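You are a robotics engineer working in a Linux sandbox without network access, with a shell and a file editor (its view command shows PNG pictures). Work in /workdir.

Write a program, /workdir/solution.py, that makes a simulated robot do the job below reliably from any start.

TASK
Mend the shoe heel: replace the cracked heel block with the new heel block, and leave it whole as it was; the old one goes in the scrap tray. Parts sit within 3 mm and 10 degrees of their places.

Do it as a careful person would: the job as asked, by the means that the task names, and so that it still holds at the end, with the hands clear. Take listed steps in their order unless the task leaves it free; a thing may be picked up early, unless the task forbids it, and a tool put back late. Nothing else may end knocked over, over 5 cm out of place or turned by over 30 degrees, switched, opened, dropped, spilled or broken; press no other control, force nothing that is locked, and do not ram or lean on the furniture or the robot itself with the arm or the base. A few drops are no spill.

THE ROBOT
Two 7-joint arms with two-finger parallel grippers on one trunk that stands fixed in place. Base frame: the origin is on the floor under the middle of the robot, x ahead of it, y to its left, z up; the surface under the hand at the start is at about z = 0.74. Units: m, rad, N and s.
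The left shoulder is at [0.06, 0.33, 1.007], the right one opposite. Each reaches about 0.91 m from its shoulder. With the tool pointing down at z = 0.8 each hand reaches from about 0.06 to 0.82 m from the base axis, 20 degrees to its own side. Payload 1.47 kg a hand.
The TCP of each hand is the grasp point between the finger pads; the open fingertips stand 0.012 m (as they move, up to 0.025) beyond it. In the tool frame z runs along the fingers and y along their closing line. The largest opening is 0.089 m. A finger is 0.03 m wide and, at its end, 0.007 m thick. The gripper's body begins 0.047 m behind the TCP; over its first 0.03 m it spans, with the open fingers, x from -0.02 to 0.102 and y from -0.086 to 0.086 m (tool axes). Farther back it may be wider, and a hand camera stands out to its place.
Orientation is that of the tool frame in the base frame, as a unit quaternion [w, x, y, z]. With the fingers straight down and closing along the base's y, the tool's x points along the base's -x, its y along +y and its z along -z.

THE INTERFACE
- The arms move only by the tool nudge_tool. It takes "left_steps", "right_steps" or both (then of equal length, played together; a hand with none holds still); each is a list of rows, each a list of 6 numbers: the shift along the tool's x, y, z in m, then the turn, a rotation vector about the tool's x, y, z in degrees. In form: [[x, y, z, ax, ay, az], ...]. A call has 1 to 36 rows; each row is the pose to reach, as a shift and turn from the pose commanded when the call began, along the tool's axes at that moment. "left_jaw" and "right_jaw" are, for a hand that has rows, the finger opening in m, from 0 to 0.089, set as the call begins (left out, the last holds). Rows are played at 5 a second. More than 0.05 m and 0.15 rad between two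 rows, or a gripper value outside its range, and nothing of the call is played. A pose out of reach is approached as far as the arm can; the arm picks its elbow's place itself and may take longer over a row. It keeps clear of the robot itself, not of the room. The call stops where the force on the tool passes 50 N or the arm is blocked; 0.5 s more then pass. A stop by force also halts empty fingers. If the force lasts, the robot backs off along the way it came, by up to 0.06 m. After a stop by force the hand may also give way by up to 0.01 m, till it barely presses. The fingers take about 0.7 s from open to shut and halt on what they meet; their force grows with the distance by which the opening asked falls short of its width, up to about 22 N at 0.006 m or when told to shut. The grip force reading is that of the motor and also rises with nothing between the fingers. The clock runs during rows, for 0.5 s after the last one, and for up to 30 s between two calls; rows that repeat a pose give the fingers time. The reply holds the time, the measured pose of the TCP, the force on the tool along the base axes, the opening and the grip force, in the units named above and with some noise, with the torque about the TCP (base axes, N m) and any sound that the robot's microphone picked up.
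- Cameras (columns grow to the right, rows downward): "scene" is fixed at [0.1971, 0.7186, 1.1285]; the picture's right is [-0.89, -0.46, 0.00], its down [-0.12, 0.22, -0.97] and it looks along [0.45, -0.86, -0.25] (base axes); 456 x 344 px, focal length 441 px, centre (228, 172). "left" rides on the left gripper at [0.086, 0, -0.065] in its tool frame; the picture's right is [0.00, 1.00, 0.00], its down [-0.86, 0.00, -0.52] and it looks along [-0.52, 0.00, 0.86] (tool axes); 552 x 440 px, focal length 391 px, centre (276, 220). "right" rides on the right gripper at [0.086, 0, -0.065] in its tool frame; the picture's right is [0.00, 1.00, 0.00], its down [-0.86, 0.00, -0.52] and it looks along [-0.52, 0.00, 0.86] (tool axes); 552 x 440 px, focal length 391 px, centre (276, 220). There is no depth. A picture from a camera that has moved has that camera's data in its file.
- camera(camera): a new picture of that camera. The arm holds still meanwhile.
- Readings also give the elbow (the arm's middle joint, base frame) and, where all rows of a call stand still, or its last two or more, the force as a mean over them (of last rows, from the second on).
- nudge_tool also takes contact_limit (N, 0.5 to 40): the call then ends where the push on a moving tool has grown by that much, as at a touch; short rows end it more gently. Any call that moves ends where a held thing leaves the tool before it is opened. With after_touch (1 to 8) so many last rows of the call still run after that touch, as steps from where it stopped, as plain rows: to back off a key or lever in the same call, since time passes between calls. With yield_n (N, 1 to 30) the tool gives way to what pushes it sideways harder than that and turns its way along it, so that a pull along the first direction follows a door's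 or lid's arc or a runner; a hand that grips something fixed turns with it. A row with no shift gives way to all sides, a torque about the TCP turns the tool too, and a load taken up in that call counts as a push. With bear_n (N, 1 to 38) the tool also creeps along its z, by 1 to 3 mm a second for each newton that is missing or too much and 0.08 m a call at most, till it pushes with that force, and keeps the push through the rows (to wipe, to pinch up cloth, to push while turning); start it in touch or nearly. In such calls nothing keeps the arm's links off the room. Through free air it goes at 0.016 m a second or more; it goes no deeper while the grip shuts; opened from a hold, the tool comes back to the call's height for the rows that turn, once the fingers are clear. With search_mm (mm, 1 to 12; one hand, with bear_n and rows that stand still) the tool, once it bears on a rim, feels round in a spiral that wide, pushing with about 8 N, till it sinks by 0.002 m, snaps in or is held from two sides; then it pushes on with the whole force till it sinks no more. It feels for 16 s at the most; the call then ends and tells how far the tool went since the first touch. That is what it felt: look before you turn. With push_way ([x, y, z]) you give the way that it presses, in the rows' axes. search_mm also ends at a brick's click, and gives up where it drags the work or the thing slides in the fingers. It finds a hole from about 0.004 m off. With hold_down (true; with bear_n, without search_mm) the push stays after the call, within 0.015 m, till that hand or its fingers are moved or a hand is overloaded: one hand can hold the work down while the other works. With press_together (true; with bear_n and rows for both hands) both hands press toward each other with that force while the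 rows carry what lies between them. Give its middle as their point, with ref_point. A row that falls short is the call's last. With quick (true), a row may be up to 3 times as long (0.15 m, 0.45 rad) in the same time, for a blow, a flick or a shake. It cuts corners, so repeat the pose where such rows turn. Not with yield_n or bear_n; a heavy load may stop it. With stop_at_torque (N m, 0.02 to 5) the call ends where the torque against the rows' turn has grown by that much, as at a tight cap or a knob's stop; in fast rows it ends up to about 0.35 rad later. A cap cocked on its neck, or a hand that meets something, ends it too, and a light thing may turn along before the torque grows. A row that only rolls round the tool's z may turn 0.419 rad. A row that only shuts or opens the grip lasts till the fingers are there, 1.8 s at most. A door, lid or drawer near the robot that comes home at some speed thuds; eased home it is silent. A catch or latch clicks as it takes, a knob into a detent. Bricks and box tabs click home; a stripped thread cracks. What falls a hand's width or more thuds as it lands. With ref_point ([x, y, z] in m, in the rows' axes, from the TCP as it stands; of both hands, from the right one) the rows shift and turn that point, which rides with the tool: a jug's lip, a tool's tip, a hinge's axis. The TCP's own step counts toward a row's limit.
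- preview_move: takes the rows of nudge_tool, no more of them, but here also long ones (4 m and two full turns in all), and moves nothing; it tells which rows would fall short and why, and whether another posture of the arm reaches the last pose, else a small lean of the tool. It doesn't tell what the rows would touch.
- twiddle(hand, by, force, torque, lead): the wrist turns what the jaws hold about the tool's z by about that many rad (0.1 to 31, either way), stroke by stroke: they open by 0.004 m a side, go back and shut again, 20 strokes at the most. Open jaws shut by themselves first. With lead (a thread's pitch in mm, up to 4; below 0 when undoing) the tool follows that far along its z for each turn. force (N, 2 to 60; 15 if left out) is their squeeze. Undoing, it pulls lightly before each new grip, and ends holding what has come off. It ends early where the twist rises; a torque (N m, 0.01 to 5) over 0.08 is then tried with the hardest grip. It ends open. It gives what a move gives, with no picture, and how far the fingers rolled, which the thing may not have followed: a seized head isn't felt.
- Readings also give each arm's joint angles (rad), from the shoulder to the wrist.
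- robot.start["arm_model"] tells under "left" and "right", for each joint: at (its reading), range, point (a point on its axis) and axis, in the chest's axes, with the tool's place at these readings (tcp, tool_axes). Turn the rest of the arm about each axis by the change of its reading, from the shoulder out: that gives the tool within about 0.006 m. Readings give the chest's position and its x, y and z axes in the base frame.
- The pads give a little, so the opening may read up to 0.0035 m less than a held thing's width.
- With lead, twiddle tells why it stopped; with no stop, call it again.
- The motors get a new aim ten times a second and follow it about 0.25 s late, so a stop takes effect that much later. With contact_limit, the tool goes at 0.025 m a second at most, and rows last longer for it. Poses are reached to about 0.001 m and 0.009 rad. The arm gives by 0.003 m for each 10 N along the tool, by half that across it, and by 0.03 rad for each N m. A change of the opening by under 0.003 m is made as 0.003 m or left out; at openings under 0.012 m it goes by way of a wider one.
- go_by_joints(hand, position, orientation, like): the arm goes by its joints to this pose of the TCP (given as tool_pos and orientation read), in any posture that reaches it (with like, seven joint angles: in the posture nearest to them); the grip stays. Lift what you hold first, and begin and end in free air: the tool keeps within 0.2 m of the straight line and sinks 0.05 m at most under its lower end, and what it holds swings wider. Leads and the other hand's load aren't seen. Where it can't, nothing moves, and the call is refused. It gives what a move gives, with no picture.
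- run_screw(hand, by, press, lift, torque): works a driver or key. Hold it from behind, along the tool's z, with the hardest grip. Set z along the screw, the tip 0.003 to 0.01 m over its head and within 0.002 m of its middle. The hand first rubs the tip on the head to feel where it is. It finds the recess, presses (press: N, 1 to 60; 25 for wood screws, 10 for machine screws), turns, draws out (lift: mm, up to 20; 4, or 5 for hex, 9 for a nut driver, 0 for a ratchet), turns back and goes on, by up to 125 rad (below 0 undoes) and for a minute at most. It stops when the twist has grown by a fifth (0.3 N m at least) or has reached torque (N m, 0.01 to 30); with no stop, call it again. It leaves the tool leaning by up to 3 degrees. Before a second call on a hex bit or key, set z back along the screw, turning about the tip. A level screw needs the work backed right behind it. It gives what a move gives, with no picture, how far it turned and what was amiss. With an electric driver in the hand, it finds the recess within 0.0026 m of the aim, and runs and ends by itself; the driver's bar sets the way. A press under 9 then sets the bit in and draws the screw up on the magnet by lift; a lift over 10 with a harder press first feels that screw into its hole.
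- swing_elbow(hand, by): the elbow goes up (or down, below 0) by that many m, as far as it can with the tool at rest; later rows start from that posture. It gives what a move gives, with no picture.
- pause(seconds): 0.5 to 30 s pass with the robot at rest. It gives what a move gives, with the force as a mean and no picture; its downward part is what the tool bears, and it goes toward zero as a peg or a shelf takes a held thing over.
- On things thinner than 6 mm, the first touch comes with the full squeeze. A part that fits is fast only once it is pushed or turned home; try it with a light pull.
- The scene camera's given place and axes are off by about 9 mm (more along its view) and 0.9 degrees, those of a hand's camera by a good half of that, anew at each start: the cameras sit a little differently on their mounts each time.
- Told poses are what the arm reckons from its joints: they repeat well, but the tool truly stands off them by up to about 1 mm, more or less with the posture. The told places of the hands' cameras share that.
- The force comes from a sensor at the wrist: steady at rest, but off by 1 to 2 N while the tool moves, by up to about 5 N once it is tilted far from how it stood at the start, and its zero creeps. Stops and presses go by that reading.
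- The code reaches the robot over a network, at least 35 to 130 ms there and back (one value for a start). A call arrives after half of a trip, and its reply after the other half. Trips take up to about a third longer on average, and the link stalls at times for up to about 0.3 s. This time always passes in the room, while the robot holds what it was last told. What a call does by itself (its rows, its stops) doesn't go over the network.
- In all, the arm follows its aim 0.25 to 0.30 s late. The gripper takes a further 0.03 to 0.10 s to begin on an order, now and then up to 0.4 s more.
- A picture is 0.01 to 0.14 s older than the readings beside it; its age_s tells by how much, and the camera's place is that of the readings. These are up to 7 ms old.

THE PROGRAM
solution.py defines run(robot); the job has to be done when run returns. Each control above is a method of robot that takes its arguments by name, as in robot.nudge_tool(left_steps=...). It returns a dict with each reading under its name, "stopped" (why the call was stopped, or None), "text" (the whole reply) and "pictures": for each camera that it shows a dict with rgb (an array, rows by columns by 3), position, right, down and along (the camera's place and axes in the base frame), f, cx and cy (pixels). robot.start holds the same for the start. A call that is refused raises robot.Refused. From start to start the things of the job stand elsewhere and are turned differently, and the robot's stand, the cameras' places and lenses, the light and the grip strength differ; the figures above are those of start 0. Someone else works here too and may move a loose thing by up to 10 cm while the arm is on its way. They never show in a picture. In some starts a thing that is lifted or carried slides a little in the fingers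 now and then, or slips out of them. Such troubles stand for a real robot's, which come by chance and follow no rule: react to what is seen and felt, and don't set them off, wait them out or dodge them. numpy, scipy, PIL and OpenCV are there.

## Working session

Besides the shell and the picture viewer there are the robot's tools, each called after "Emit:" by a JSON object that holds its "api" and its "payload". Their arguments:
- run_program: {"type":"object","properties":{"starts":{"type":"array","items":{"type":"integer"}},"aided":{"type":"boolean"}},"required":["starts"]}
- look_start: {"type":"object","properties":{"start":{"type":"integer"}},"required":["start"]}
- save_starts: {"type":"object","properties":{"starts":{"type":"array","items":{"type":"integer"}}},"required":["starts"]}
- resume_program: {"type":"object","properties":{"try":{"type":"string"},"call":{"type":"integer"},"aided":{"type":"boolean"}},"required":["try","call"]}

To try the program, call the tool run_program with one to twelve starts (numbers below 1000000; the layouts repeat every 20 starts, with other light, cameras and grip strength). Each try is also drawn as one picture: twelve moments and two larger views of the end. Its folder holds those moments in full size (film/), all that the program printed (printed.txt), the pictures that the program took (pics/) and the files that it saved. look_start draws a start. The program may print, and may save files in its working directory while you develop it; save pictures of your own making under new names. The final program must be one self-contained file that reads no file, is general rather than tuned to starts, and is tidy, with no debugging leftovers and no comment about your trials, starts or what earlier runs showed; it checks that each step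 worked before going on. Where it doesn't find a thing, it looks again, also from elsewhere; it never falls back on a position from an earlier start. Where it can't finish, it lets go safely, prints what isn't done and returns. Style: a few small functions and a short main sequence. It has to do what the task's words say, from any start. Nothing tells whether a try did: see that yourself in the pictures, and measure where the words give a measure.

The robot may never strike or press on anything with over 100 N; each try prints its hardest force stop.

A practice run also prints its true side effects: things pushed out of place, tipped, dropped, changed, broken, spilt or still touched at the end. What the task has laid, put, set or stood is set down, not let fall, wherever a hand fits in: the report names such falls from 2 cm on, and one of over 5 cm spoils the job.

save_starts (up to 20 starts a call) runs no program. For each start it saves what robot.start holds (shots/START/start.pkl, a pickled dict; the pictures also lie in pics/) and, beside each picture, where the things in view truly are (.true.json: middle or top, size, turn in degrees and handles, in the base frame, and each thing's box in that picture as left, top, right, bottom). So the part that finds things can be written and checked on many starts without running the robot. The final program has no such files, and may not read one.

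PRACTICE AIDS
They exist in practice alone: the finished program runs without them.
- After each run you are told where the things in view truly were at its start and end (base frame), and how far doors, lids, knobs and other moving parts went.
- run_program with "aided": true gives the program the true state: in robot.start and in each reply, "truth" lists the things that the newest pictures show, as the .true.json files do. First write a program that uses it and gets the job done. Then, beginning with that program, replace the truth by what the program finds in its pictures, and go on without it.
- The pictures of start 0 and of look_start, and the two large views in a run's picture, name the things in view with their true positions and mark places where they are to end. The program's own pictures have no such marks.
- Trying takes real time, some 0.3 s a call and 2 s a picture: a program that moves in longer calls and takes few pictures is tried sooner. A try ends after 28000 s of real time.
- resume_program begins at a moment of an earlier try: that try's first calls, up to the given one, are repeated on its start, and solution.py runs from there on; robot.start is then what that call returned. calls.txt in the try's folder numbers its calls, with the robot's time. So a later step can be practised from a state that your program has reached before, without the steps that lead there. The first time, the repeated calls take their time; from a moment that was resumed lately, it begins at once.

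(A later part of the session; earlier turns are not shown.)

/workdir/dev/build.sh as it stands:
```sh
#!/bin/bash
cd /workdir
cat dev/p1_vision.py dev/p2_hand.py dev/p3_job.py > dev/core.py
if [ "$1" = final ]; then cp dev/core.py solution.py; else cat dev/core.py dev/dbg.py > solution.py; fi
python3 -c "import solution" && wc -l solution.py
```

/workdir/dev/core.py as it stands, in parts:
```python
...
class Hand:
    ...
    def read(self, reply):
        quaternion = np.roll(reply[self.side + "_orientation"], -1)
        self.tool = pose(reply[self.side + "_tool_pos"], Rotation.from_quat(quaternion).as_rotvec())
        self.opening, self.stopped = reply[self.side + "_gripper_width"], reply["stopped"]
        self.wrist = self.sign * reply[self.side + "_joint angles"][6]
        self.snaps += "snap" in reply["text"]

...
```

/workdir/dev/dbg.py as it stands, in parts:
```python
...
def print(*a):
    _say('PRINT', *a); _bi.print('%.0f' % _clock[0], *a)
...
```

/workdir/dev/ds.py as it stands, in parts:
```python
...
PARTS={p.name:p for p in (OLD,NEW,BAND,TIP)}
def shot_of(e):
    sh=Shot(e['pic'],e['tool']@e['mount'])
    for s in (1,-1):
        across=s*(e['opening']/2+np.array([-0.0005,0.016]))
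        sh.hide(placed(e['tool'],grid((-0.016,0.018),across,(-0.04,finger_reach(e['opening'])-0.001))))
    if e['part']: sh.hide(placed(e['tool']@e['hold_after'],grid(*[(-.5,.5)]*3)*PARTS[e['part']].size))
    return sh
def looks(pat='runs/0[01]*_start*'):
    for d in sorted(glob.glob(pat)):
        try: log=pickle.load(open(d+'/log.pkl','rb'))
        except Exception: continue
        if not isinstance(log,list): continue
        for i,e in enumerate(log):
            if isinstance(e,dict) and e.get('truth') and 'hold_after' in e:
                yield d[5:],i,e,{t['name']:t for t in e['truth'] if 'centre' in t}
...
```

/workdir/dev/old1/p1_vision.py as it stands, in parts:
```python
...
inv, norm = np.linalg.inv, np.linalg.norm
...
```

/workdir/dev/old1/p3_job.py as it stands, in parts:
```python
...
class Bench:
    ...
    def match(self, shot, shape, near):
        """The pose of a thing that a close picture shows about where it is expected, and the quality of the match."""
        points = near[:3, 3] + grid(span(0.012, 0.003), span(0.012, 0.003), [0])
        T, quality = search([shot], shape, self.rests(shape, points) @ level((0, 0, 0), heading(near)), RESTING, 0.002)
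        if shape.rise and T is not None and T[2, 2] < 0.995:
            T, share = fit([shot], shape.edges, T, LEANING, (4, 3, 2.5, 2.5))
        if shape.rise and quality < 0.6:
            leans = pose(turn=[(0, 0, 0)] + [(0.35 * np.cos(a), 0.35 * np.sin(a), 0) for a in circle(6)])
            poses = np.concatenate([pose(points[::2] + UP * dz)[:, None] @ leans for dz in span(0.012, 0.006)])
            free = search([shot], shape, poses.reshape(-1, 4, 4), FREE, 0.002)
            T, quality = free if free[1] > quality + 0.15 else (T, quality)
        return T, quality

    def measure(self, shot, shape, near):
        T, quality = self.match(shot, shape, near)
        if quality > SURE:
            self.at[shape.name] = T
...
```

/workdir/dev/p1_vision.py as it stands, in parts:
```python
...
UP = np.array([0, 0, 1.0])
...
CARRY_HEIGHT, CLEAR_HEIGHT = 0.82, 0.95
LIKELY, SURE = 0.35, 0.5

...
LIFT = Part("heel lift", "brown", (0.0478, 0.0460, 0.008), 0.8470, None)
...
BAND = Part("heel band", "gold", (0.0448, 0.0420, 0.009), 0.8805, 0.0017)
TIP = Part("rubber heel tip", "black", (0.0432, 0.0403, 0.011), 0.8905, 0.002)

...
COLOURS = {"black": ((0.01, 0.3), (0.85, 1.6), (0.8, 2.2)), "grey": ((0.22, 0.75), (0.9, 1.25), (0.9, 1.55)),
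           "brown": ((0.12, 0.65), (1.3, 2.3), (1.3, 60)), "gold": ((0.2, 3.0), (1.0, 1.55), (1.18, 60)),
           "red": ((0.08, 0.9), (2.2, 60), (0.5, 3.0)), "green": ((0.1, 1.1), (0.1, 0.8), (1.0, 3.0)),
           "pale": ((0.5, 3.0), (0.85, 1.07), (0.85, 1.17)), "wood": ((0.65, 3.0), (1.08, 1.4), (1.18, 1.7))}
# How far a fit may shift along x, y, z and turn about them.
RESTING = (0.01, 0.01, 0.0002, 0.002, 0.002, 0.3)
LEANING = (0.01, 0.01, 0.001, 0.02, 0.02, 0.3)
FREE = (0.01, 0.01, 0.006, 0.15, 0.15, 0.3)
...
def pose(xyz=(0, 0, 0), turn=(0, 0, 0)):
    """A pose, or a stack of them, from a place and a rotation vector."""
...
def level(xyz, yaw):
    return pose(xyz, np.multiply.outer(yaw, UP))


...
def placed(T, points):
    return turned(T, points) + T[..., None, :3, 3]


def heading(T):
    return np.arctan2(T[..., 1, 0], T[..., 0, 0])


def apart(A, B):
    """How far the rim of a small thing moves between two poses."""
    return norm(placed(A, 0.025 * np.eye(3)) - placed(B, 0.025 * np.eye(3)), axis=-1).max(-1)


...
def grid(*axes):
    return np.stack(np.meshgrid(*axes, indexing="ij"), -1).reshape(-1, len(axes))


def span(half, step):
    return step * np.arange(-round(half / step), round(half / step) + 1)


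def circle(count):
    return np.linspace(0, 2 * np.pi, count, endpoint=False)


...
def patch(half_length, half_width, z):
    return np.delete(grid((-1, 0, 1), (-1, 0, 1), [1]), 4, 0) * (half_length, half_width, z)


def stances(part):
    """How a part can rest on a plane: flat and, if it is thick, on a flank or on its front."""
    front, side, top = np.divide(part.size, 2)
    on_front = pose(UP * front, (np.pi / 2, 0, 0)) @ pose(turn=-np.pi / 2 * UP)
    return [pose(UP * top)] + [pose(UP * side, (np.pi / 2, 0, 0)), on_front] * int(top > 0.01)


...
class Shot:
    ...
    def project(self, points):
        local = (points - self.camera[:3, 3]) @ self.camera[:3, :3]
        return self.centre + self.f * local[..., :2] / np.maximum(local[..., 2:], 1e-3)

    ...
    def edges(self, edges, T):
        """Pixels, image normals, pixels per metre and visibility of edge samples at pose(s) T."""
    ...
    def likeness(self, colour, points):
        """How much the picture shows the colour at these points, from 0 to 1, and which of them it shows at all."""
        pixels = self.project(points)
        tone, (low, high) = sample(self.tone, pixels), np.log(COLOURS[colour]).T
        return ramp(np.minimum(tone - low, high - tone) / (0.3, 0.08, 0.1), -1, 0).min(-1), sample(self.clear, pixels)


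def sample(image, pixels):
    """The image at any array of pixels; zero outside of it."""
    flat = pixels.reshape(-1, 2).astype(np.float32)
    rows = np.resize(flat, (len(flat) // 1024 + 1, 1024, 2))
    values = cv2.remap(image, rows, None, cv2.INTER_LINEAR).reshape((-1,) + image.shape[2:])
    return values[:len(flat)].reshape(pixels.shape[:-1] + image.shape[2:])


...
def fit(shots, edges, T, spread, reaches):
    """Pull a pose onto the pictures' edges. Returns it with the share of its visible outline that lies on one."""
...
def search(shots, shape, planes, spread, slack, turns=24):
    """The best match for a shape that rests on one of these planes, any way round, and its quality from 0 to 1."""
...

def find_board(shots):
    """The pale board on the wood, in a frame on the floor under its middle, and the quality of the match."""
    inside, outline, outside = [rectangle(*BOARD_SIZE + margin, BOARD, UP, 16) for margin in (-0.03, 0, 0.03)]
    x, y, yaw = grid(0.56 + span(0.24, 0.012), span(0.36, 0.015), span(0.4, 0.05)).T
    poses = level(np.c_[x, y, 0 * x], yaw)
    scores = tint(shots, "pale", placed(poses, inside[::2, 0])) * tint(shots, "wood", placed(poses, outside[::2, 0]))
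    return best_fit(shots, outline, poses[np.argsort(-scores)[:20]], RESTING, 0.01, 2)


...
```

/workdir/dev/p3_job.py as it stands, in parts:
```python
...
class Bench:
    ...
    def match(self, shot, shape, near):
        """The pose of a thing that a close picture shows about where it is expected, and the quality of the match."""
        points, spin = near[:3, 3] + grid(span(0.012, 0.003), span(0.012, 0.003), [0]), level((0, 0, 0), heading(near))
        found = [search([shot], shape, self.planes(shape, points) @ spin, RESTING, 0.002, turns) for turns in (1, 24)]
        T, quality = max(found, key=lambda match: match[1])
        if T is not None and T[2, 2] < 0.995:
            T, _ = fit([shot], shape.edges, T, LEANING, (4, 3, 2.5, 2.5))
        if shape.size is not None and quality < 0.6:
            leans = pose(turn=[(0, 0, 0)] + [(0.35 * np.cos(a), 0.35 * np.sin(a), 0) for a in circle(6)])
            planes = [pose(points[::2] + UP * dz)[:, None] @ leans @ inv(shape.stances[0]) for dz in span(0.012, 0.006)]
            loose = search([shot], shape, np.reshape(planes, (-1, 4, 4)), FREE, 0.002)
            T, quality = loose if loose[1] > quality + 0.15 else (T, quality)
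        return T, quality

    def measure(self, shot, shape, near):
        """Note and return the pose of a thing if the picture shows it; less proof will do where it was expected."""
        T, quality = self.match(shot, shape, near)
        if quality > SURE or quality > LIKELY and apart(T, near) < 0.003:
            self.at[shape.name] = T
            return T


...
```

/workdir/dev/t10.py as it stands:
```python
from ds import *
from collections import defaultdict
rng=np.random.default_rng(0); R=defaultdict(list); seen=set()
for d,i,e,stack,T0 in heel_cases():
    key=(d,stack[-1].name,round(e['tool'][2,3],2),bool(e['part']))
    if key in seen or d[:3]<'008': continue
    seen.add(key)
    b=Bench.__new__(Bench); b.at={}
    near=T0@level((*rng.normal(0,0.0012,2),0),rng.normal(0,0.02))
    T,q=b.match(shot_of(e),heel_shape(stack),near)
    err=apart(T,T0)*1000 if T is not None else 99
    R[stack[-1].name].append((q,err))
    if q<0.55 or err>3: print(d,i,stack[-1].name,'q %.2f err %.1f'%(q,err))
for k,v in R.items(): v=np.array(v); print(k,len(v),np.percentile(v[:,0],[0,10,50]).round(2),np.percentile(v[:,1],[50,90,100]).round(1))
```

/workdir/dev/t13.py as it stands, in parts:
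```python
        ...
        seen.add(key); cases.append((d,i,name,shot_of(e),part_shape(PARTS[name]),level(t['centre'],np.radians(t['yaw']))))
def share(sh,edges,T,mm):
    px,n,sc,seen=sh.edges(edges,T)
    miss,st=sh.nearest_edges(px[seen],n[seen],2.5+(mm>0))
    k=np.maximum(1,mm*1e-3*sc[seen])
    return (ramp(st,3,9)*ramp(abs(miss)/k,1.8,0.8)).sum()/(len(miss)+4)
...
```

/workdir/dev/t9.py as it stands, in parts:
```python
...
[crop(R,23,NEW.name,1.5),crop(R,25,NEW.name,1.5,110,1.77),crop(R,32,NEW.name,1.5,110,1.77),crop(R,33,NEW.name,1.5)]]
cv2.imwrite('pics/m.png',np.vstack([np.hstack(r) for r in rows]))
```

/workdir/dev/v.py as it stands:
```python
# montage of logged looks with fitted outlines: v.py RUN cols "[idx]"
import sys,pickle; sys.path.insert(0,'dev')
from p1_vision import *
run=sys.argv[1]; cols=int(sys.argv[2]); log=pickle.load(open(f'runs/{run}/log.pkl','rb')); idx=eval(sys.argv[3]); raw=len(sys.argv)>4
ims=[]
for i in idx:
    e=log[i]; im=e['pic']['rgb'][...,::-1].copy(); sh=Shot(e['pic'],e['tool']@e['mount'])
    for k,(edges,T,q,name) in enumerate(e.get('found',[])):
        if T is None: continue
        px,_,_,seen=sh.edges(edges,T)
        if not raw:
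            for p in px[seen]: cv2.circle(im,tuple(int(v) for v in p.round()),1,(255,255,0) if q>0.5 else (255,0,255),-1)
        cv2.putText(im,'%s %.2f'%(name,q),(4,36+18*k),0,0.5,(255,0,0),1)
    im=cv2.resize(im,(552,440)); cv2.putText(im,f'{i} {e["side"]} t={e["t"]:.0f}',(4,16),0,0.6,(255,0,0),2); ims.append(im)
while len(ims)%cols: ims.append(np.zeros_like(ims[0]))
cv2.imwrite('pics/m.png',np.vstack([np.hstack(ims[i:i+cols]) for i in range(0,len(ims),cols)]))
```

```bash
cd /workdir && cat > dev/t14.py <<'EOF'
exec(open('dev/t13.py').read().split('def share')[0])
sp=(0.01,0.01,0.0005,0.002,0.002,0.3); out=[]
for d,i,name,sh,shape,T0 in cases:
    T,q=fit([sh],shape.edges,T0,sp,np.geomspace(7,2.5,7))
    W=max([fit([sh],shape.edges,T0@level((0,0,0),a),sp,np.geomspace(10,2.5,7)) for a in (np.pi/2,np.pi,-np.pi/2)],key=lambda w:w[1])
    if apart(W[0],T0)>0.01: out.append((q-W[1],d,i,name,sh,shape,T,W[0],q))
out.sort(key=lambda o:o[0]); ims=[]
for m,d,i,name,sh,shape,T,W,q in out[:14]: print('%.2f q %.2f'%(m,q),d,i,name)
for m,d,i,name,sh,shape,T,W,q in [o for o in out if o[3]=='rubber heel tip'][:3]+[o for o in out if o[3]=='heel+heel band'][:1]:
    im=(cv2.cvtColor(sh.lab,cv2.COLOR_Lab2BGR).clip(0,1)**0.6*255).astype(np.uint8)
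    for TT,c in ((T,(0,255,0)),(W,(255,0,255))):
        px,_,_,seen=sh.edges(shape.edges,TT)
        for p in px[seen]: cv2.circle(im,tuple(int(v) for v in p.round()),1,c,-1)
    cv2.putText(im,'%s %d m %.2f q %.2f'%(d,i,m,q),(4,16),0,0.6,(255,0,0),2)
    ims.append(cv2.resize(im,(552,440)))
cv2.imwrite('pics/m.png',np.vstack([np.hstack(ims[:2]),np.hstack(ims[2:])]))
EOF
python3 dev/t14.py
```

```text
-0.03 q 0.38 011_start1 21 heel+heel lift
0.00 q 0.46 011_start9 29 heel+heel lift
0.04 q 0.56 009_start2 42 heel+heel band
0.04 q 0.49 011_start1 19 heel+heel lift
0.04 q 0.54 009_start2 35 rubber heel tip
0.04 q 0.55 011_start0 20 heel+heel lift
0.07 q 0.59 011_start9 31 heel+heel lift
0.11 q 0.58 009_start17 19 heel+heel lift
0.11 q 0.58 011_start7 23 heel+heel lift
0.12 q 0.65 011_start7 24 heel+new heel block
0.12 q 0.66 008_start11 26 heel+heel lift
0.12 q 0.66 011_start4 24 heel+heel lift
0.13 q 0.63 009_start17 32 heel+heel band
0.13 q 0.73 011_start12 24 heel+new heel block
```

View /workdir/pics/m.png

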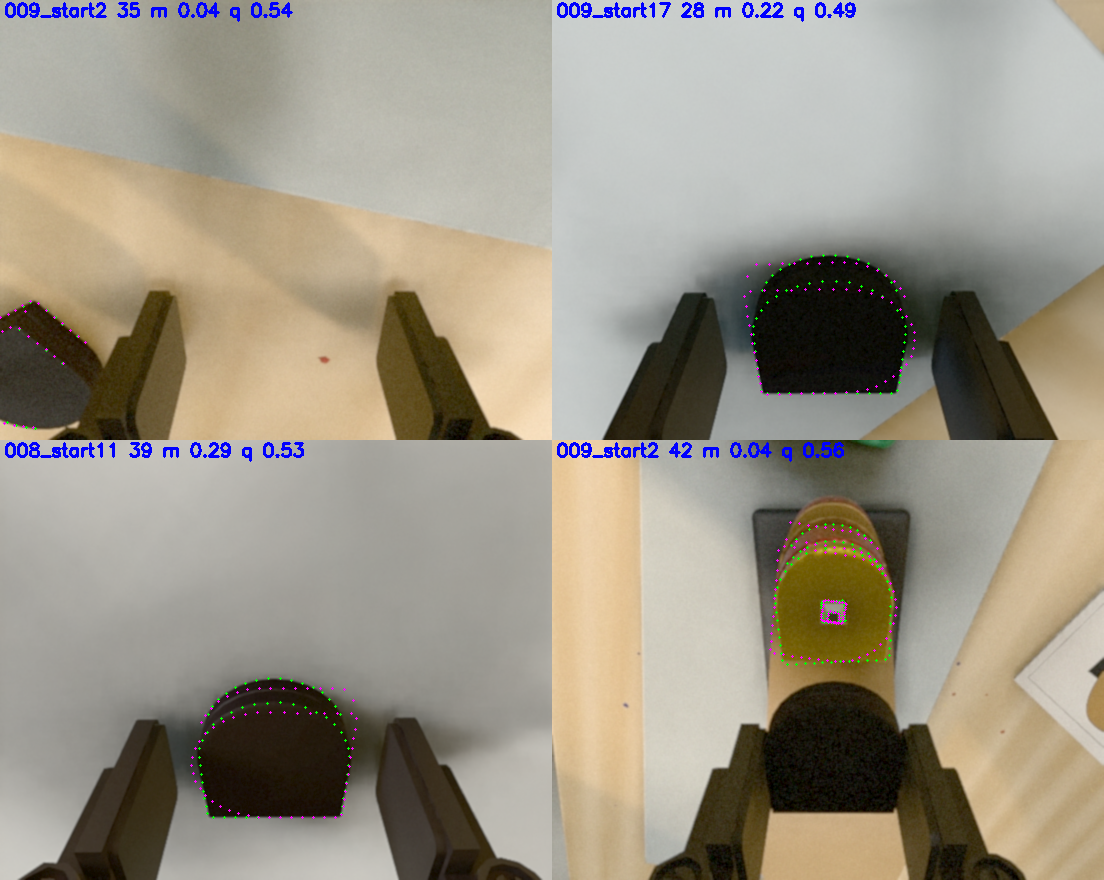

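```bash
cd /workdir && python3 - <<'EOF'
p='dev/p1_vision.py'; s=open(p).read()
s=s.replace("RESTING = (0.01, 0.01, 0.0002,","RESTING = (0.01, 0.01, 0.0005,")
s=s.replace("LIKELY, SURE = 0.35, 0.5","LIKELY, SURE = 0.32, 0.5")
s=s.replace('''def find_board(shots):''','''def better(match, other, margin):
    """The first of two matches, unless the other one beats it by a margin."""
    return other if other[1] > match[1] + margin else match


def find_board(shots):''')
open(p,'w').write(s)
p='dev/p3_job.py'; s=open(p).read()
a=s.index("        points, spin = near[:3, 3]"); b=s.index("    def measure(self")
s=s[:a]+'''        points = near[:3, 3] + grid(span(0.012, 0.003), span(0.012, 0.003), [0])
        planes = self.planes(shape, points) @ level((0, 0, 0), heading(near))
        best = search([shot], shape, near[None] @ inv(shape.stances[0]), RESTING, 0.001, turns=1)
        best = better(best, search([shot], shape, planes, RESTING, 0.002, turns=1), 0.01)
        T, quality = better(best, search([shot], shape, planes, RESTING, 0.002), 0.1)
        if T is not None and T[2, 2] < 0.995:
            T, _ = fit([shot], shape.edges, T, LEANING, (4, 3, 2.5, 2.5))
        if shape.size is None or quality > 0.6:
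            return T, quality
        leans = pose(turn=[(0, 0, 0)] + [(0.35 * np.cos(a), 0.35 * np.sin(a), 0) for a in circle(6)])
        planes = [pose(points[::2] + UP * dz)[:, None] @ leans @ inv(shape.stances[0]) for dz in span(0.012, 0.006)]
        return better((T, quality), search([shot], shape, np.reshape(planes, (-1, 4, 4)), FREE, 0.002), 0.15)

'''+s[b:]
open(p,'w').write(s)
EOF
dev/build.sh && time python3 dev/t10.py; python3 dev/t11.py
```

```text
1037 solution.py
009_start2 12 cracked heel block q 0.53 err 0.7
011_start0 12 cracked heel block q 0.51 err 0.8
011_start1 19 heel lift q 0.49 err 1.2
011_start1 21 heel lift q 0.36 err 5.7
011_start4 12 cracked heel block q 0.53 err 0.9
011_start5 19 heel lift q 0.53 err 1.8
011_start7 16 cracked heel block q 0.54 err 1.0
011_start9 29 heel lift q 0.46 err 2.1
rubber heel tip 34 [0.56 0.62 0.74] [0.7 1.1 1.7]
heel band 45 [0.56 0.61 0.68] [1.1 1.7 2.7]
cracked heel block 30 [0.51 0.54 0.63] [0.9 1.4 1.6]
heel lift 20 [0.36 0.48 0.67] [1.3 2.1 5.7]
new heel block 26 [0.6  0.62 0.73] [1.2 1.9 3. ]
008_start11 16 cracked heel block q 0.84 side 0.00 err 0.6 yaw 0.1 tilt 11/12
008_start11 17 new heel block q 0.86 side 0.00 err 1.8 yaw 0.1 tilt 21/22
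008_start11 20 new heel block q 0.67 side 0.00 err 1.5 yaw 0.7 tilt 22/22
008_start11 39 rubber heel tip q 0.53 side 0.00 err 1.0 yaw -0.1 tilt 0/0
009_start11 15 cracked heel block q 0.92 side 0.00 err 0.7 yaw 0.9 tilt 11/12
009_start11 16 new heel block q 0.85 side 0.00 err 1.6 yaw -0.4 tilt 22/22
009_start11 17 new heel block q 0.68 side 0.00 err 1.3 yaw 0.2 tilt 22/22
009_start11 31 rubber heel tip q 0.55 side 0.00 err 0.6 yaw -0.3 tilt 0/0
009_start17 28 rubber heel tip q 0.49 side 0.00 err 0.6 yaw 0.2 tilt 0/0
009_start2 35 rubber heel tip q 0.56 side 0.00 err 1.4 yaw 1.1 tilt 0/0
011_start1 16 new heel block q 0.73 side 0.00 err 1.1 yaw 1.3 tilt 23/25
011_start1 17 new heel block q 0.85 side 0.00 err 0.4 yaw 0.7 tilt 24/25
011_start12 16 new heel block q 0.83 side 0.00 err 2.2 yaw -0.1 tilt 14/14
011_start12 17 new heel block q 0.77 side 0.00 err 2.2 yaw -0.2 tilt 14/14
011_start5 16 new heel block q 0.89 side 0.00 err 0.9 yaw 0.0 tilt 21/22
011_start5 17 new heel block q 0.80 side 0.00 err 0.3 yaw 0.0 tilt 22/22
011_start6 16 new heel block q 0.85 side 0.00 err 1.1 yaw 0.4 tilt 17/18
011_start6 17 new heel block q 0.76 side 0.00 err 0.7 yaw 0.5 tilt 18/18
011_start9 26 new heel block q 0.70 side 0.00 err 1.4 yaw -1.0 tilt 17/16
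011_start9 27 new heel block q 0.80 side 0.00 err 1.5 yaw -0.2 tilt 16/16
011_start9 38 new heel block q 0.89 side 0.00 err 1.0 yaw -0.1 tilt 20/160
011_start9 39 new heel block q 0.88 side 0.00 err 0.8 yaw -0.6 tilt 20/160
011_start9 40 new heel block q 0.83 side 0.00 err 1.1 yaw -1.0 tilt 20/160
cracked heel block 15 [0.72 0.73 0.77] [0.7 1.1 1.4] 0.0
new heel block 42 [0.62 0.71 0.81] [0.8 1.5 2.2] 0.0
heel band 27 [0.79 0.83 0.88] [0.8 1.3 1.9] 0.0
rubber heel tip 28 [0.49 0.56 0.71] [0.6 1.2 1.4] 0.0
real	0m22.741s
user	0m22.798s
sys	0m0.688s
```

```bash
cd /workdir && python3 - <<'EOF'
p='dev/p1_vision.py'; s=open(p).read()
s=s.replace("RESTING = (0.01, 0.01, 0.0005,","UNTURNED = (0.01, 0.01, 0.0005, 0.002, 0.002, 0.004)\nRESTING = (0.01, 0.01, 0.0005,")
open(p,'w').write(s)
p='dev/p3_job.py'; s=open(p).read()
s=s.replace('''        best = search([shot], shape, near[None] @ inv(shape.stances[0]), RESTING, 0.001, turns=1)
        best = better(best, search([shot], shape, planes, RESTING, 0.002, turns=1), 0.01)
''','''        # The bare lift hardly shows against the sole, so it keeps the heading that the whole heel gave.
        spread = UNTURNED if shape.colour == LIFT.colour else RESTING
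        best = search([shot], shape, near[None] @ inv(shape.stances[0]), spread, 0.001, turns=1)
        best = better(best, search([shot], shape, planes, spread, 0.002, turns=1), 0.01)
''')
open(p,'w').write(s)
EOF
dev/build.sh && sed -i 's/rng.normal(0,0.02))/rng.normal(0,0.008))/' dev/t10.py && python3 dev/t10.py
```

```text
1040 solution.py
009_start2 12 cracked heel block q 0.53 err 0.7
011_start0 12 cracked heel block q 0.51 err 0.8
011_start0 20 heel lift q 0.55 err 1.6
011_start1 19 heel lift q 0.49 err 1.4
011_start1 21 heel lift q 0.38 err 0.4
011_start4 12 cracked heel block q 0.53 err 0.9
011_start7 16 cracked heel block q 0.54 err 1.0
011_start9 29 heel lift q 0.47 err 2.3
rubber heel tip 34 [0.56 0.62 0.74] [0.7 1.1 1.7]
heel band 45 [0.55 0.61 0.68] [1.1 1.7 2.6]
cracked heel block 30 [0.51 0.54 0.63] [0.9 1.4 1.6]
heel lift 20 [0.38 0.49 0.65] [1.  1.8 2.6]
new heel block 26 [0.6  0.62 0.73] [1.2 1.9 3. ]
```

Emit:
{"api": "run_program", "payload": {"starts": [1,5,10,14,15,16,18,19], "aided": true}}

```text
start 1: the program ran to its end; ended at 206 s after 110 calls; force stops 0; side effects: none; picture: runs/013_start1/film.png
truly, at the start (base frame, m): upturned shoe middle [0.51, -0.021, 0.823], turned -105.0 degrees; heel lift middle [0.532, 0.06, 0.847], turned -105.0 degrees; new heel block middle [0.362, -0.234, 0.761], turned 91.0 degrees; heel band middle [0.532, 0.06, 0.88], turned -105.0 degrees; rubber heel tip middle [0.532, 0.06, 0.891], turned -105.0 degrees; cracked heel block middle [0.532, 0.06, 0.863], turned -105.0 degrees; scrap tray top [0.466, 0.264, 0.756], turned -89.0 degrees; scrap tray middle [0.466, 0.264, 0.764], turned -89.0 degrees; heel work board middle [0.489, 0.064, 0.746], turned -89.0 degrees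; heel leaflet middle [0.778, 0.254, 0.873], turned -87.0 degrees
truly, at the end (base frame, m): upturned shoe middle [0.511, -0.021, 0.823], turned -105.0 degrees; heel lift middle [0.533, 0.06, 0.847], turned -105.0 degrees; new heel block middle [0.533, 0.06, 0.863], turned -105.0 degrees; heel band middle [0.533, 0.06, 0.88], turned -105.0 degrees; rubber heel tip middle [0.532, 0.06, 0.891], turned -105.0 degrees; cracked heel block middle [0.469, 0.263, 0.768], turned 1.0 degrees; scrap tray top [0.466, 0.264, 0.756], turned -89.0 degrees; scrap tray middle [0.466, 0.264, 0.764], turned -89.0 degrees
201 The heel is mended.
t=206 calls=110 pics=33

start 5: the program ran to its end; ended at 214 s after 112 calls; force stops 0; side effects: none; picture: runs/013_start5/film.png
truly, at the start (base frame, m): upturned shoe middle [0.498, 0.045, 0.823], turned -115.0 degrees; heel lift middle [0.533, 0.122, 0.847], turned -115.0 degrees; new heel block middle [0.411, -0.258, 0.761], turned -83.0 degrees; heel band middle [0.533, 0.121, 0.88], turned -115.0 degrees; rubber heel tip middle [0.533, 0.121, 0.891], turned -115.0 degrees; cracked heel block middle [0.533, 0.122, 0.863], turned -115.0 degrees; scrap tray top [0.457, 0.264, 0.756], turned -89.0 degrees; scrap tray middle [0.457, 0.264, 0.764], turned -89.0 degrees; heel work board middle [0.482, 0.065, 0.746], turned -89.0 degrees
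truly, at the end (base frame, m): upturned shoe middle [0.498, 0.045, 0.823], turned -115.0 degrees; heel lift middle [0.534, 0.121, 0.847], turned -115.0 degrees; new heel block middle [0.534, 0.121, 0.863], turned -114.0 degrees; heel band middle [0.534, 0.121, 0.88], turned -114.0 degrees; rubber heel tip middle [0.533, 0.121, 0.891], turned -113.0 degrees; cracked heel block middle [0.461, 0.264, 0.768], turned 1.0 degrees; scrap tray top [0.457, 0.264, 0.756], turned -89.0 degrees; scrap tray middle [0.457, 0.264, 0.764], turned -89.0 degrees
208 The heel is mended.
t=214 calls=112 pics=33

start 10: the program ran to its end; ended at 263 s after 139 calls; force stops 0; side effects: none; picture: runs/013_start10/film.png
truly, at the start (base frame, m): upturned shoe middle [0.583, 0.006, 0.823], turned -108.0 degrees; heel lift middle [0.61, 0.086, 0.847], turned -108.0 degrees; new heel block middle [0.536, -0.229, 0.764], turned 17.0 degrees; heel band middle [0.61, 0.086, 0.88], turned -108.0 degrees; rubber heel tip middle [0.61, 0.086, 0.891], turned -108.0 degrees; cracked heel block middle [0.61, 0.086, 0.863], turned -108.0 degrees; scrap tray top [0.61, 0.252, 0.756], turned -94.0 degrees; scrap tray middle [0.61, 0.252, 0.764], turned -94.0 degrees; heel work board middle [0.614, 0.051, 0.746], turned -94.0 degrees
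truly, at the end (base frame, m): upturned shoe middle [0.584, 0.006, 0.823], turned -108.0 degrees; heel lift middle [0.61, 0.086, 0.847], turned -108.0 degrees; new heel block middle [0.611, 0.086, 0.863], turned -108.0 degrees; heel band middle [0.611, 0.086, 0.88], turned -109.0 degrees; rubber heel tip middle [0.61, 0.086, 0.891], turned -109.0 degrees; cracked heel block middle [0.609, 0.252, 0.768], turned -4.0 degrees; scrap tray top [0.61, 0.252, 0.756], turned -94.0 degrees
61 Trying again: the heel band slipped out of the fingers.
257 The heel is mended.
t=263 calls=139 pics=41

start 14: the program ran to its end; ended at 214 s after 113 calls; force stops 0; side effects: none; picture: runs/013_start14/film.png
truly, at the start (base frame, m): upturned shoe middle [0.521, -0.073, 0.823], turned -59.0 degrees; heel lift middle [0.478, -0.001, 0.847], turned -59.0 degrees; new heel block middle [0.483, -0.371, 0.759], turned 102.0 degrees; heel band middle [0.478, -0.001, 0.88], turned -59.0 degrees; rubber heel tip middle [0.478, -0.001, 0.891], turned -59.0 degrees; cracked heel block middle [0.478, -0.001, 0.863], turned -59.0 degrees; scrap tray top [0.461, 0.161, 0.756], turned -86.0 degrees; scrap tray middle [0.461, 0.161, 0.764], turned -86.0 degrees; heel work board middle [0.494, -0.037, 0.746], turned -86.0 degrees; heel leaflet middle [0.775, 0.13, 0.873], turned -87.0 degrees
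truly, at the end (base frame, m): upturned shoe middle [0.521, -0.073, 0.823], turned -59.0 degrees; heel lift middle [0.478, -0.001, 0.847], turned -59.0 degrees; new heel block middle [0.478, -0.001, 0.863], turned -59.0 degrees; heel band middle [0.479, -0.001, 0.88], turned -59.0 degrees; rubber heel tip middle [0.478, -0.001, 0.891], turned -59.0 degrees; cracked heel block middle [0.462, 0.16, 0.768], turned 4.0 degrees; scrap tray top [0.461, 0.161, 0.756], turned -86.0 degrees
208 The heel is mended.
t=214 calls=113 pics=34

start 15: the program ran to its end; ended at 252 s after 128 calls; force stops 0; side effects: none; picture: runs/013_start15/film.png
truly, at the start (base frame, m): upturned shoe middle [0.566, 0.044, 0.823], turned -110.0 degrees; heel lift middle [0.595, 0.124, 0.847], turned -110.0 degrees; new heel block middle [0.533, -0.182, 0.759], turned 103.0 degrees; heel band middle [0.595, 0.124, 0.88], turned -110.0 degrees; rubber heel tip middle [0.595, 0.124, 0.891], turned -110.0 degrees; cracked heel block middle [0.595, 0.124, 0.863], turned -110.0 degrees; scrap tray top [0.534, 0.347, 0.756], turned -86.0 degrees; scrap tray middle [0.534, 0.347, 0.764], turned -86.0 degrees; heel work board middle [0.569, 0.149, 0.746], turned -86.0 degrees
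truly, at the end (base frame, m): upturned shoe middle [0.567, 0.044, 0.823], turned -110.0 degrees; heel lift middle [0.595, 0.124, 0.847], turned -110.0 degrees; new heel block middle [0.595, 0.123, 0.863], turned -110.0 degrees; heel band middle [0.595, 0.123, 0.88], turned -109.0 degrees; rubber heel tip middle [0.595, 0.124, 0.891], turned -109.0 degrees; cracked heel block middle [0.535, 0.347, 0.768], turned 4.0 degrees; scrap tray top [0.534, 0.347, 0.756], turned -86.0 degrees; scrap tray middle [0.534, 0.347, 0.764], turned -86.0 degrees
246 The heel is mended.
t=252 calls=128 pics=37

start 16: the program ran to its end; ended at 220 s after 113 calls; force stops 0; side effects: none; picture: runs/013_start16/film.png
truly, at the start (base frame, m): upturned shoe middle [0.692, -0.052, 0.823], turned -50.0 degrees; heel lift middle [0.637, 0.012, 0.847], turned -50.0 degrees; new heel block middle [0.583, -0.23, 0.764], turned 82.0 degrees; heel band middle [0.637, 0.012, 0.88], turned -50.0 degrees; rubber heel tip middle [0.637, 0.012, 0.891], turned -50.0 degrees; cracked heel block middle [0.637, 0.012, 0.863], turned -50.0 degrees; scrap tray top [0.652, 0.243, 0.756], turned -88.0 degrees; scrap tray middle [0.652, 0.243, 0.764], turned -88.0 degrees
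truly, at the end (base frame, m): upturned shoe middle [0.692, -0.052, 0.823], turned -50.0 degrees; heel lift middle [0.637, 0.012, 0.847], turned -50.0 degrees; new heel block middle [0.638, 0.012, 0.863], turned -49.0 degrees; heel band middle [0.638, 0.012, 0.88], turned -49.0 degrees; rubber heel tip middle [0.637, 0.012, 0.891], turned -48.0 degrees; cracked heel block middle [0.655, 0.244, 0.768], turned 2.0 degrees; scrap tray top [0.652, 0.243, 0.756], turned -88.0 degrees
214 The heel is mended.
t=220 calls=113 pics=33

start 18: the program ran to its end; ended at 228 s after 127 calls; force stops 0; side effects: none; picture: runs/013_start18/film.png
truly, at the start (base frame, m): upturned shoe middle [0.648, 0.092, 0.823], turned -83.0 degrees; heel lift middle [0.638, 0.176, 0.847], turned -83.0 degrees; new heel block middle [0.646, -0.249, 0.761], turned 18.0 degrees; heel band middle [0.638, 0.176, 0.88], turned -83.0 degrees; rubber heel tip middle [0.638, 0.176, 0.891], turned -83.0 degrees; cracked heel block middle [0.638, 0.176, 0.863], turned -83.0 degrees; scrap tray top [0.57, 0.268, 0.756], turned -84.0 degrees; scrap tray middle [0.57, 0.268, 0.764], turned -84.0 degrees
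truly, at the end (base frame, m): upturned shoe middle [0.648, 0.092, 0.823], turned -83.0 degrees; heel lift middle [0.638, 0.176, 0.847], turned -83.0 degrees; new heel block middle [0.638, 0.176, 0.863], turned -84.0 degrees; heel band middle [0.639, 0.176, 0.88], turned -84.0 degrees; rubber heel tip middle [0.638, 0.176, 0.891], turned -84.0 degrees; cracked heel block middle [0.572, 0.276, 0.768], turned 6.0 degrees; scrap tray top [0.571, 0.268, 0.756], turned -84.0 degrees
222 The heel is mended.
t=228 calls=127 pics=37

start 19: the program ran to its end; ended at 257 s after 102 calls; force stops 0; side effects: none; picture: runs/013_start19/film.png
truly, at the start (base frame, m): upturned shoe middle [0.536, 0.048, 0.823], turned -75.0 degrees; heel lift middle [0.515, 0.129, 0.847], turned -75.0 degrees; new heel block middle [0.423, -0.203, 0.761], turned -97.0 degrees; heel band middle [0.515, 0.129, 0.88], turned -75.0 degrees; rubber heel tip middle [0.515, 0.129, 0.891], turned -75.0 degrees; cracked heel block middle [0.515, 0.129, 0.863], turned -75.0 degrees; scrap tray top [0.503, 0.32, 0.756], turned -89.0 degrees; scrap tray middle [0.503, 0.32, 0.764], turned -89.0 degrees; heel work board middle [0.527, 0.121, 0.746], turned -89.0 degrees
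truly, at the end (base frame, m): upturned shoe middle [0.536, 0.048, 0.823], turned -75.0 degrees; heel lift middle [0.515, 0.13, 0.847], turned -75.0 degrees; new heel block middle [0.423, -0.203, 0.761], turned -97.0 degrees; cracked heel block middle [0.505, 0.32, 0.768], turned 1.0 degrees; scrap tray top [0.503, 0.32, 0.756], turned -89.0 degrees; scrap tray middle [0.503, 0.32, 0.764], turned -89.0 degrees
250 Stopped: the new heel block isn't to be seen. Not done: fitting the new block, putting back the band, pressing on the tip.
t=257 calls=102 pics=36
```

```bash
cd /workdir && grep -n -E "new heel block|LOOK|PRINT|>>" runs/013_start19/log.txt | cut -c1-190 | awk 'NR<12 || NR>52'
```

```text
3:   6.8 c2   LOOK #0 right (0.3300 -0.2006 1.1497) y159.9 t0.2
6:  14.6 c5   LOOK #1 left (0.3298 0.1996 1.1500) y-160.1 t0.2
8:  17.6 c7   LOOK #2 left (0.3496 -0.0000 1.1497) y179.8 t0.2
11:  17.6 c8     search new heel block red [0, 1, 2] 19953 24  q 0.62 (0.4250 -0.2040 0.7598) y-95.9 t21.0 ERR 2.0 -1.0 -1.2 yaw 1.1 (true tilt 25) 0.3s
12:  17.6 c8   >> pick rubber heel tip
14:  23.8 c9   LOOK #3 left (0.5162 0.1282 0.9705) y-75.4 t0.3
19:  25.2 c11  >> feel (0.5152 0.1277 0.9109) y-75.3 t0.0
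22:  28.4 c12  LOOK #4 left (0.5155 0.1279 0.9108) y-75.4 t0.2
27:  30.6 c14  LOOK #5 left (0.5153 0.1278 0.9110) y-75.4 t0.3
30:  33.1 c16  >> park
31:  33.1 c16  >> set_down (0.5053 0.4818 0.7455) y-75.1 t0.0
141: 138.5 c64    search new heel block red [20] 1435 24 free q 0.35 (0.4225 -0.2111 0.7546) y-97.8 t21.8 ERR -0.5 -8.1 -6.4 yaw -0.8 (true tilt 25) 0.0s
142: 138.5 c64    search new heel block red [20] 19968 24  q 0.20 (0.4235 -0.2154 0.7576) y175.8 t13.7 ERR 0.5 -12.4 -3.4 yaw -87.2 (true tilt 25) 0.1s
144: 141.7 c65  LOOK #21 right (0.4237 -0.2025 1.0298) y-97.9 t0.0
145: 141.7 c66    search new heel block red [21] 19968 24  q 0.92 (0.4242 -0.2025 0.7599) y-97.0 t21.0 ERR 1.2 0.5 -1.1 yaw -0.0 (true tilt 25) 0.1s
147: 144.8 c67  LOOK #22 right (0.4211 -0.2331 0.8332) y-97.1 t20.8
148: 144.8 c68    search new heel block red [22] 1 1  q 0.00 None  0.0s
149: 144.8 c68    search new heel block red [22] 132 1  q 0.46 (0.4213 -0.2142 0.7581) y-96.5 t16.1 ERR -1.7 -11.2 -2.9 yaw 0.5 (true tilt 25) 0.0s
150: 144.8 c68    search new heel block red [22] 132 24  q 0.42 (0.4221 -0.2104 0.7524) y-12.3 t0.0 ERR -0.9 -7.4 -8.6 yaw 84.7 (true tilt 25) 0.1s
151: 144.8 c68    search new heel block red [22] 1435 24 free q 0.66 (0.4219 -0.2138 0.7549) y-11.9 t5.9 ERR -1.1 -10.8 -6.1 yaw 85.1 (true tilt 25) 0.1s
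154: 157.1 c70  LOOK #23 left (0.4187 -0.2080 0.8386) y-11.9 t6.0
155: 157.1 c71    search new heel block red [23] 1 1  q 0.14 (0.4216 -0.2131 0.7548) y-14.7 t5.9 ERR -1.4 -10.1 -6.2 yaw 82.3 (true tilt 25) 0.0s
156: 157.1 c71    search new heel block red [23] 135 1  q 0.39 (0.4210 -0.2037 0.7592) y-7.7 t19.0 ERR -2.0 -0.7 -1.8 yaw 89.3 (true tilt 25) 0.0s
157: 157.1 c71    search new heel block red [23] 135 24  q 0.45 (0.4217 -0.2038 0.7592) y-6.8 t19.0 ERR -1.3 -0.8 -1.8 yaw 90.2 (true tilt 25) 0.1s
158: 157.1 c71    search new heel block red [23] 1435 24 free q 0.84 (0.4231 -0.2025 0.7607) y-97.9 t25.3 ERR 0.1 0.5 -0.3 yaw -0.9 (true tilt 25) 0.2s
161: 169.6 c73  LOOK #24 right (0.4195 -0.2378 0.8319) y-98.1 t25.2
162: 169.6 c74    search new heel block red [24] 1 1  q 0.00 None  0.0s
163: 169.6 c74    search new heel block red [24] 131 1  q 0.14 (0.4250 -0.2104 0.7526) y-98.1 t0.0 ERR 2.0 -7.4 -8.4 yaw -1.1 (true tilt 25) 0.0s
164: 169.6 c74    search new heel block red [24] 131 24  q 0.13 (0.4231 -0.2090 0.7525) y-101.3 t0.0 ERR 0.1 -6.0 -8.5 yaw -4.3 (true tilt 25) 0.0s
165: 169.6 c74    search new heel block red [24] 1435 24 free q 0.39 (0.4226 -0.2111 0.7547) y-98.2 t21.6 ERR -0.4 -8.1 -6.3 yaw -1.2 (true tilt 25) 0.1s
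167: 174.6 c75  LOOK #25 right (0.3300 -0.2001 1.1501) y160.3 t0.3
168: 174.6 c76    search new heel block red [25] 19913 24  q 0.20 (0.6372 -0.0058 0.7645) y143.3 t0.0 ERR 214.2 197.2 3.5 yaw -119.7 (true tilt 25) 0.1s
170: 179.3 c77  LOOK #26 right (0.5200 -0.1497 1.1002) y-89.8 t0.2
171: 179.3 c78    search new heel block red [26] 19913 24  q 0.48 (0.4274 -0.2242 0.7572) y99.9 t12.2 ERR 4.4 -21.2 -3.8 yaw -163.1 (true tilt 25) 0.1s
173: 186.7 c79  LOOK #27 right (0.4259 -0.2393 0.8340) y99.9 t12.3
174: 186.7 c80    search new heel block red [27] 1 1  q 0.23 (0.4259 -0.2242 0.7573) y98.5 t12.2 ERR 2.9 -21.2 -3.7 yaw -164.5 (true tilt 25) 0.0s
175: 186.7 c80    search new heel block red [27] 126 1  q 0.23 (0.4257 -0.2241 0.7574) y98.2 t12.4 ERR 2.7 -21.1 -3.6 yaw -164.8 (true tilt 25) 0.0s
176: 186.7 c80    search new heel block red [27] 126 24  q 0.40 (0.4229 -0.2110 0.7524) y9.5 t0.0 ERR -0.1 -8.0 -8.6 yaw 106.5 (true tilt 25) 0.1s
177: 186.7 c80    search new heel block red [27] 1435 24 free q 0.37 (0.4283 -0.2136 0.7506) y-164.9 t20.4 ERR 5.3 -10.6 -10.4 yaw -67.9 (true tilt 25) 0.2s
179: 190.4 c81  LOOK #28 right (0.5500 -0.1503 1.0995) y90.1 t0.0
180: 190.4 c82    search new heel block red [28] 19880 24  q 0.19 (0.4469 -0.2093 0.7525) y179.0 t0.0 ERR 23.9 -6.3 -8.5 yaw -84.0 (true tilt 25) 0.1s
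183: 198.8 c84  LOOK #29 left (0.3492 -0.0001 1.1507) y179.9 t0.4
184: 198.8 c85    search new heel block red [29] 19880 24  q 0.20 (0.5315 0.1448 0.7645) y-126.4 t0.0 ERR 108.5 347.8 3.5 yaw -29.4 (true tilt 25) 0.1s
187: 208.2 c87  LOOK #30 left (0.5201 0.1500 1.0997) y89.7 t0.1
188: 208.2 c88    search new heel block red [30] 19880 24  q 0.43 (0.4288 -0.1825 0.7645) y-99.8 t0.0 ERR 5.8 20.5 3.5 yaw -2.8 (true tilt 25) 0.1s
190: 215.4 c89  LOOK #31 left (0.4282 -0.1841 0.8436) y-99.9 t0.1
191: 215.4 c90    search new heel block red [31] 1 1  q 0.00 None  0.0s
192: 215.4 c90    search new heel block red [31] 114 1  q 0.86 (0.4227 -0.2028 0.7610) y-98.0 t23.5 ERR -0.3 0.2 -0.0 yaw -1.0 (true tilt 25) 0.0s
193: 215.4 c90    search new heel block red [31] 114 24  q 0.86 (0.4227 -0.2028 0.7610) y-98.0 t23.5 ERR -0.3 0.2 -0.0 yaw -1.0 (true tilt 25) 0.1s
196: 228.0 c92  LOOK #32 right (0.4241 -0.2360 0.8326) y-98.2 t23.6
197: 228.0 c93    search new heel block red [32] 1 1  q 0.00 None  0.0s
198: 228.0 c93    search new heel block red [32] 135 1  q 0.30 (0.4209 -0.2151 0.7580) y-100.6 t15.0 ERR -2.1 -12.1 -3.0 yaw -3.6 (true tilt 25) 0.0s
199: 228.0 c93    search new heel block red [32] 135 24  q 0.25 (0.4212 -0.2103 0.7524) y-11.2 t0.0 ERR -1.8 -7.3 -8.6 yaw 85.8 (true tilt 25) 0.1s
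200: 228.0 c93    search new heel block red [32] 1435 24 free q 0.35 (0.4219 -0.2148 0.7552) y-179.9 t7.0 ERR -1.1 -11.8 -5.8 yaw -82.9 (true tilt 25) 0.1s
203: 238.7 c95  LOOK #33 left (0.5504 0.1494 1.0995) y-89.8 t0.2
204: 238.7 c96    search new heel block red [33] 19856 24  q 0.26 (0.7351 0.3614 0.7525) y-117.2 t0.0 ERR 312.1 564.4 -8.5 yaw -20.2 (true tilt 25) 0.1s
206: 242.2 c97  LOOK #34 left (0.3296 0.2008 1.1501) y-160.0 t0.2
207: 242.2 c98    search new heel block red [34] 19856 24  q 0.35 (0.5217 0.1347 0.7645) y86.1 t0.0 ERR 98.7 337.7 3.5 yaw -176.9 (true tilt 25) 0.1s
209: 250.2 c99  LOOK #35 left (0.5218 0.1373 0.9333) y86.1 t0.0
210: 250.2 c100   search new heel block red [35] 1 1  q 0.00 None  0.0s
211: 250.2 c100   search new heel block red [35] 81 1  q 0.14 (0.5200 0.1247 0.7645) y94.0 t0.0 ERR 97.0 327.7 3.5 yaw -169.0 (true tilt 25) 0.0s
212: 250.2 c100   search new heel block red [35] 81 24  q 0.14 (0.5193 0.1259 0.7645) y5.3 t0.0 ERR 96.3 328.9 3.5 yaw 102.3 (true tilt 25) 0.0s
213: 250.2 c100   search new heel block red [35] 1435 24 free q 0.21 (0.5138 0.1321 0.7570) y-116.6 t24.8 ERR 90.8 335.1 -4.0 yaw -19.6 (true tilt 25) 0.1s
214: 250.2 c100 PRINT Stopped: the new heel block isn't to be seen. Not done: fitting the new block, putting back the band, pressing on the tip.
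```

```bash
cd /workdir && python3 dev/v.py 013_start19 3 "[20,21,22,23,24,31]"
```

```text
(no output)
```

View /workdir/pics/m.png

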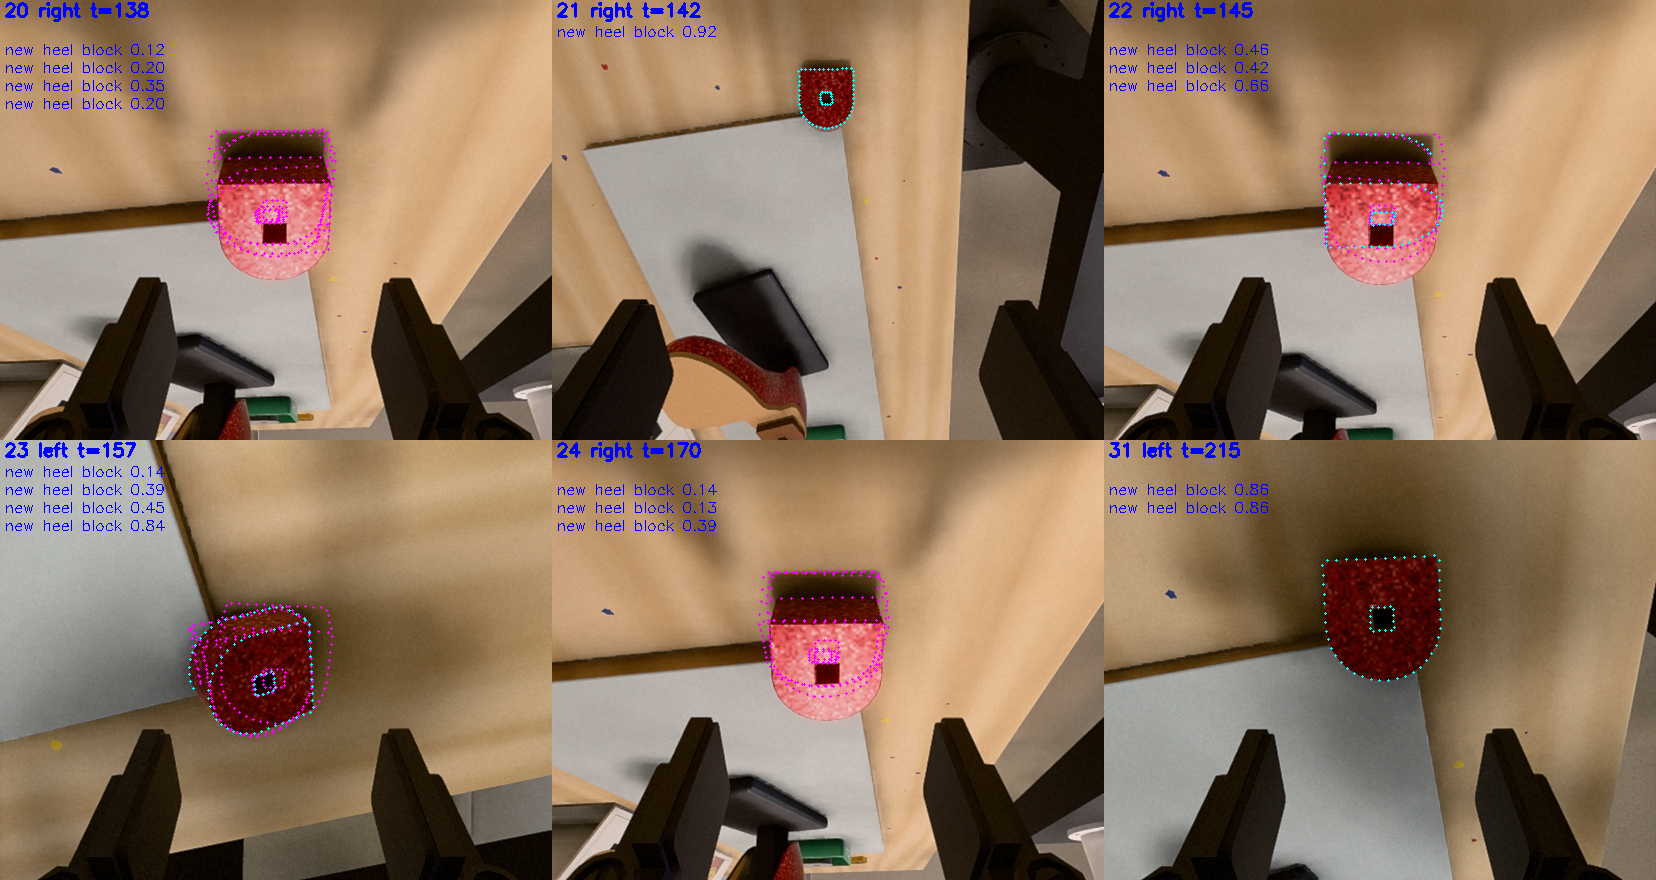

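```bash
cd /workdir && cat > dev/t15.py <<'EOF'
from ds import *
from collections import defaultdict
R=defaultdict(list)
for d,i,e,tr in looks():
    if d[:3]<'008': continue
    sh=None
    for name,part in PARTS.items():
        t=tr.get(name)
        if not t or e['part']==name: continue
        c=np.array(t['centre'])
        if c[2]>0.8:
            if any(o!=name and o in tr and norm(np.array(tr[o]['centre'])[:2]-c[:2])<0.01 and tr[o]['centre'][2]>c[2] for o in PARTS): continue
        sh=sh or shot_of(e)
        T=level(c,np.radians(t['yaw'])); pts=placed(T,patch(0.009,0.009,part.size[2]/2))
        like,seen=sh.likeness(part.colour,pts)
        if seen.sum()<8 or norm(c-sh.camera[:3,3])>0.3: continue
        tone=np.exp(np.median(sample(sh.tone,sh.project(pts)),0))
        R[name].append(tone)
        if like.mean()<0.55: print(d,i,name,'like %.2f'%like.mean(),tone.round(2),'dist %.2f'%norm(c-sh.camera[:3,3]),t.get('tilt'))
for k,v in R.items(): print(k,len(v),COLOURS[PARTS[k].colour],'\n',np.percentile(v,[0,2,50,98,100],axis=0).T.round(2))
EOF
python3 dev/t15.py
```

```text
009_start17 17 new heel block like 0.37 [1.09 2.17 0.95] dist 0.11 0
011_start5 12 cracked heel block like 0.27 [0.21 1.24 1.85] dist 0.13 0
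013_start15 12 cracked heel block like 0.53 [0.28 1.21 1.62] dist 0.12 0
013_start16 12 cracked heel block like 0.52 [0.2  1.23 1.33] dist 0.13 0
013_start19 18 new heel block like 0.22 [0.95 1.74 1.  ] dist 0.17 25
013_start19 20 new heel block like 0.12 [1.02 1.53 1.  ] dist 0.17 25
013_start19 22 new heel block like 0.12 [0.96 1.69 1.  ] dist 0.17 25
013_start19 24 new heel block like 0.12 [1.02 1.54 1.  ] dist 0.17 25
013_start19 32 new heel block like 0.12 [0.98 1.62 1.  ] dist 0.17 25
013_start5 12 cracked heel block like 0.26 [0.21 1.25 1.88] dist 0.13 0
rubber heel tip 185 ((0.01, 0.3), (0.85, 1.6), (0.8, 2.2)) 
 [[0.04 0.05 0.09 0.19 0.22]
 [0.95 0.98 1.19 1.4  1.43]
 [0.92 0.96 1.26 1.78 2.1 ]]
heel band 152 ((0.2, 3.0), (1.0, 1.55), (1.18, 60)) 
 [[ 0.22  0.3   0.61  1.19  1.45]
 [ 1.05  1.1   1.3   1.42  1.53]
 [ 1.19  1.28  5.68 12.47 14.56]]
cracked heel block 79 ((0.22, 0.75), (0.9, 1.25), (0.9, 1.55)) 
 [[0.2  0.21 0.42 0.68 0.76]
 [1.01 1.03 1.1  1.23 1.25]
 [1.08 1.08 1.2  1.72 1.88]]
new heel block 128 ((0.08, 0.9), (2.2, 60), (0.5, 3.0)) 
 [[ 0.18  0.18  0.27  1.    1.09]
 [ 1.53  1.66  6.62  9.89 10.6 ]
 [ 0.88  0.92  1.26  2.05  2.45]]
```

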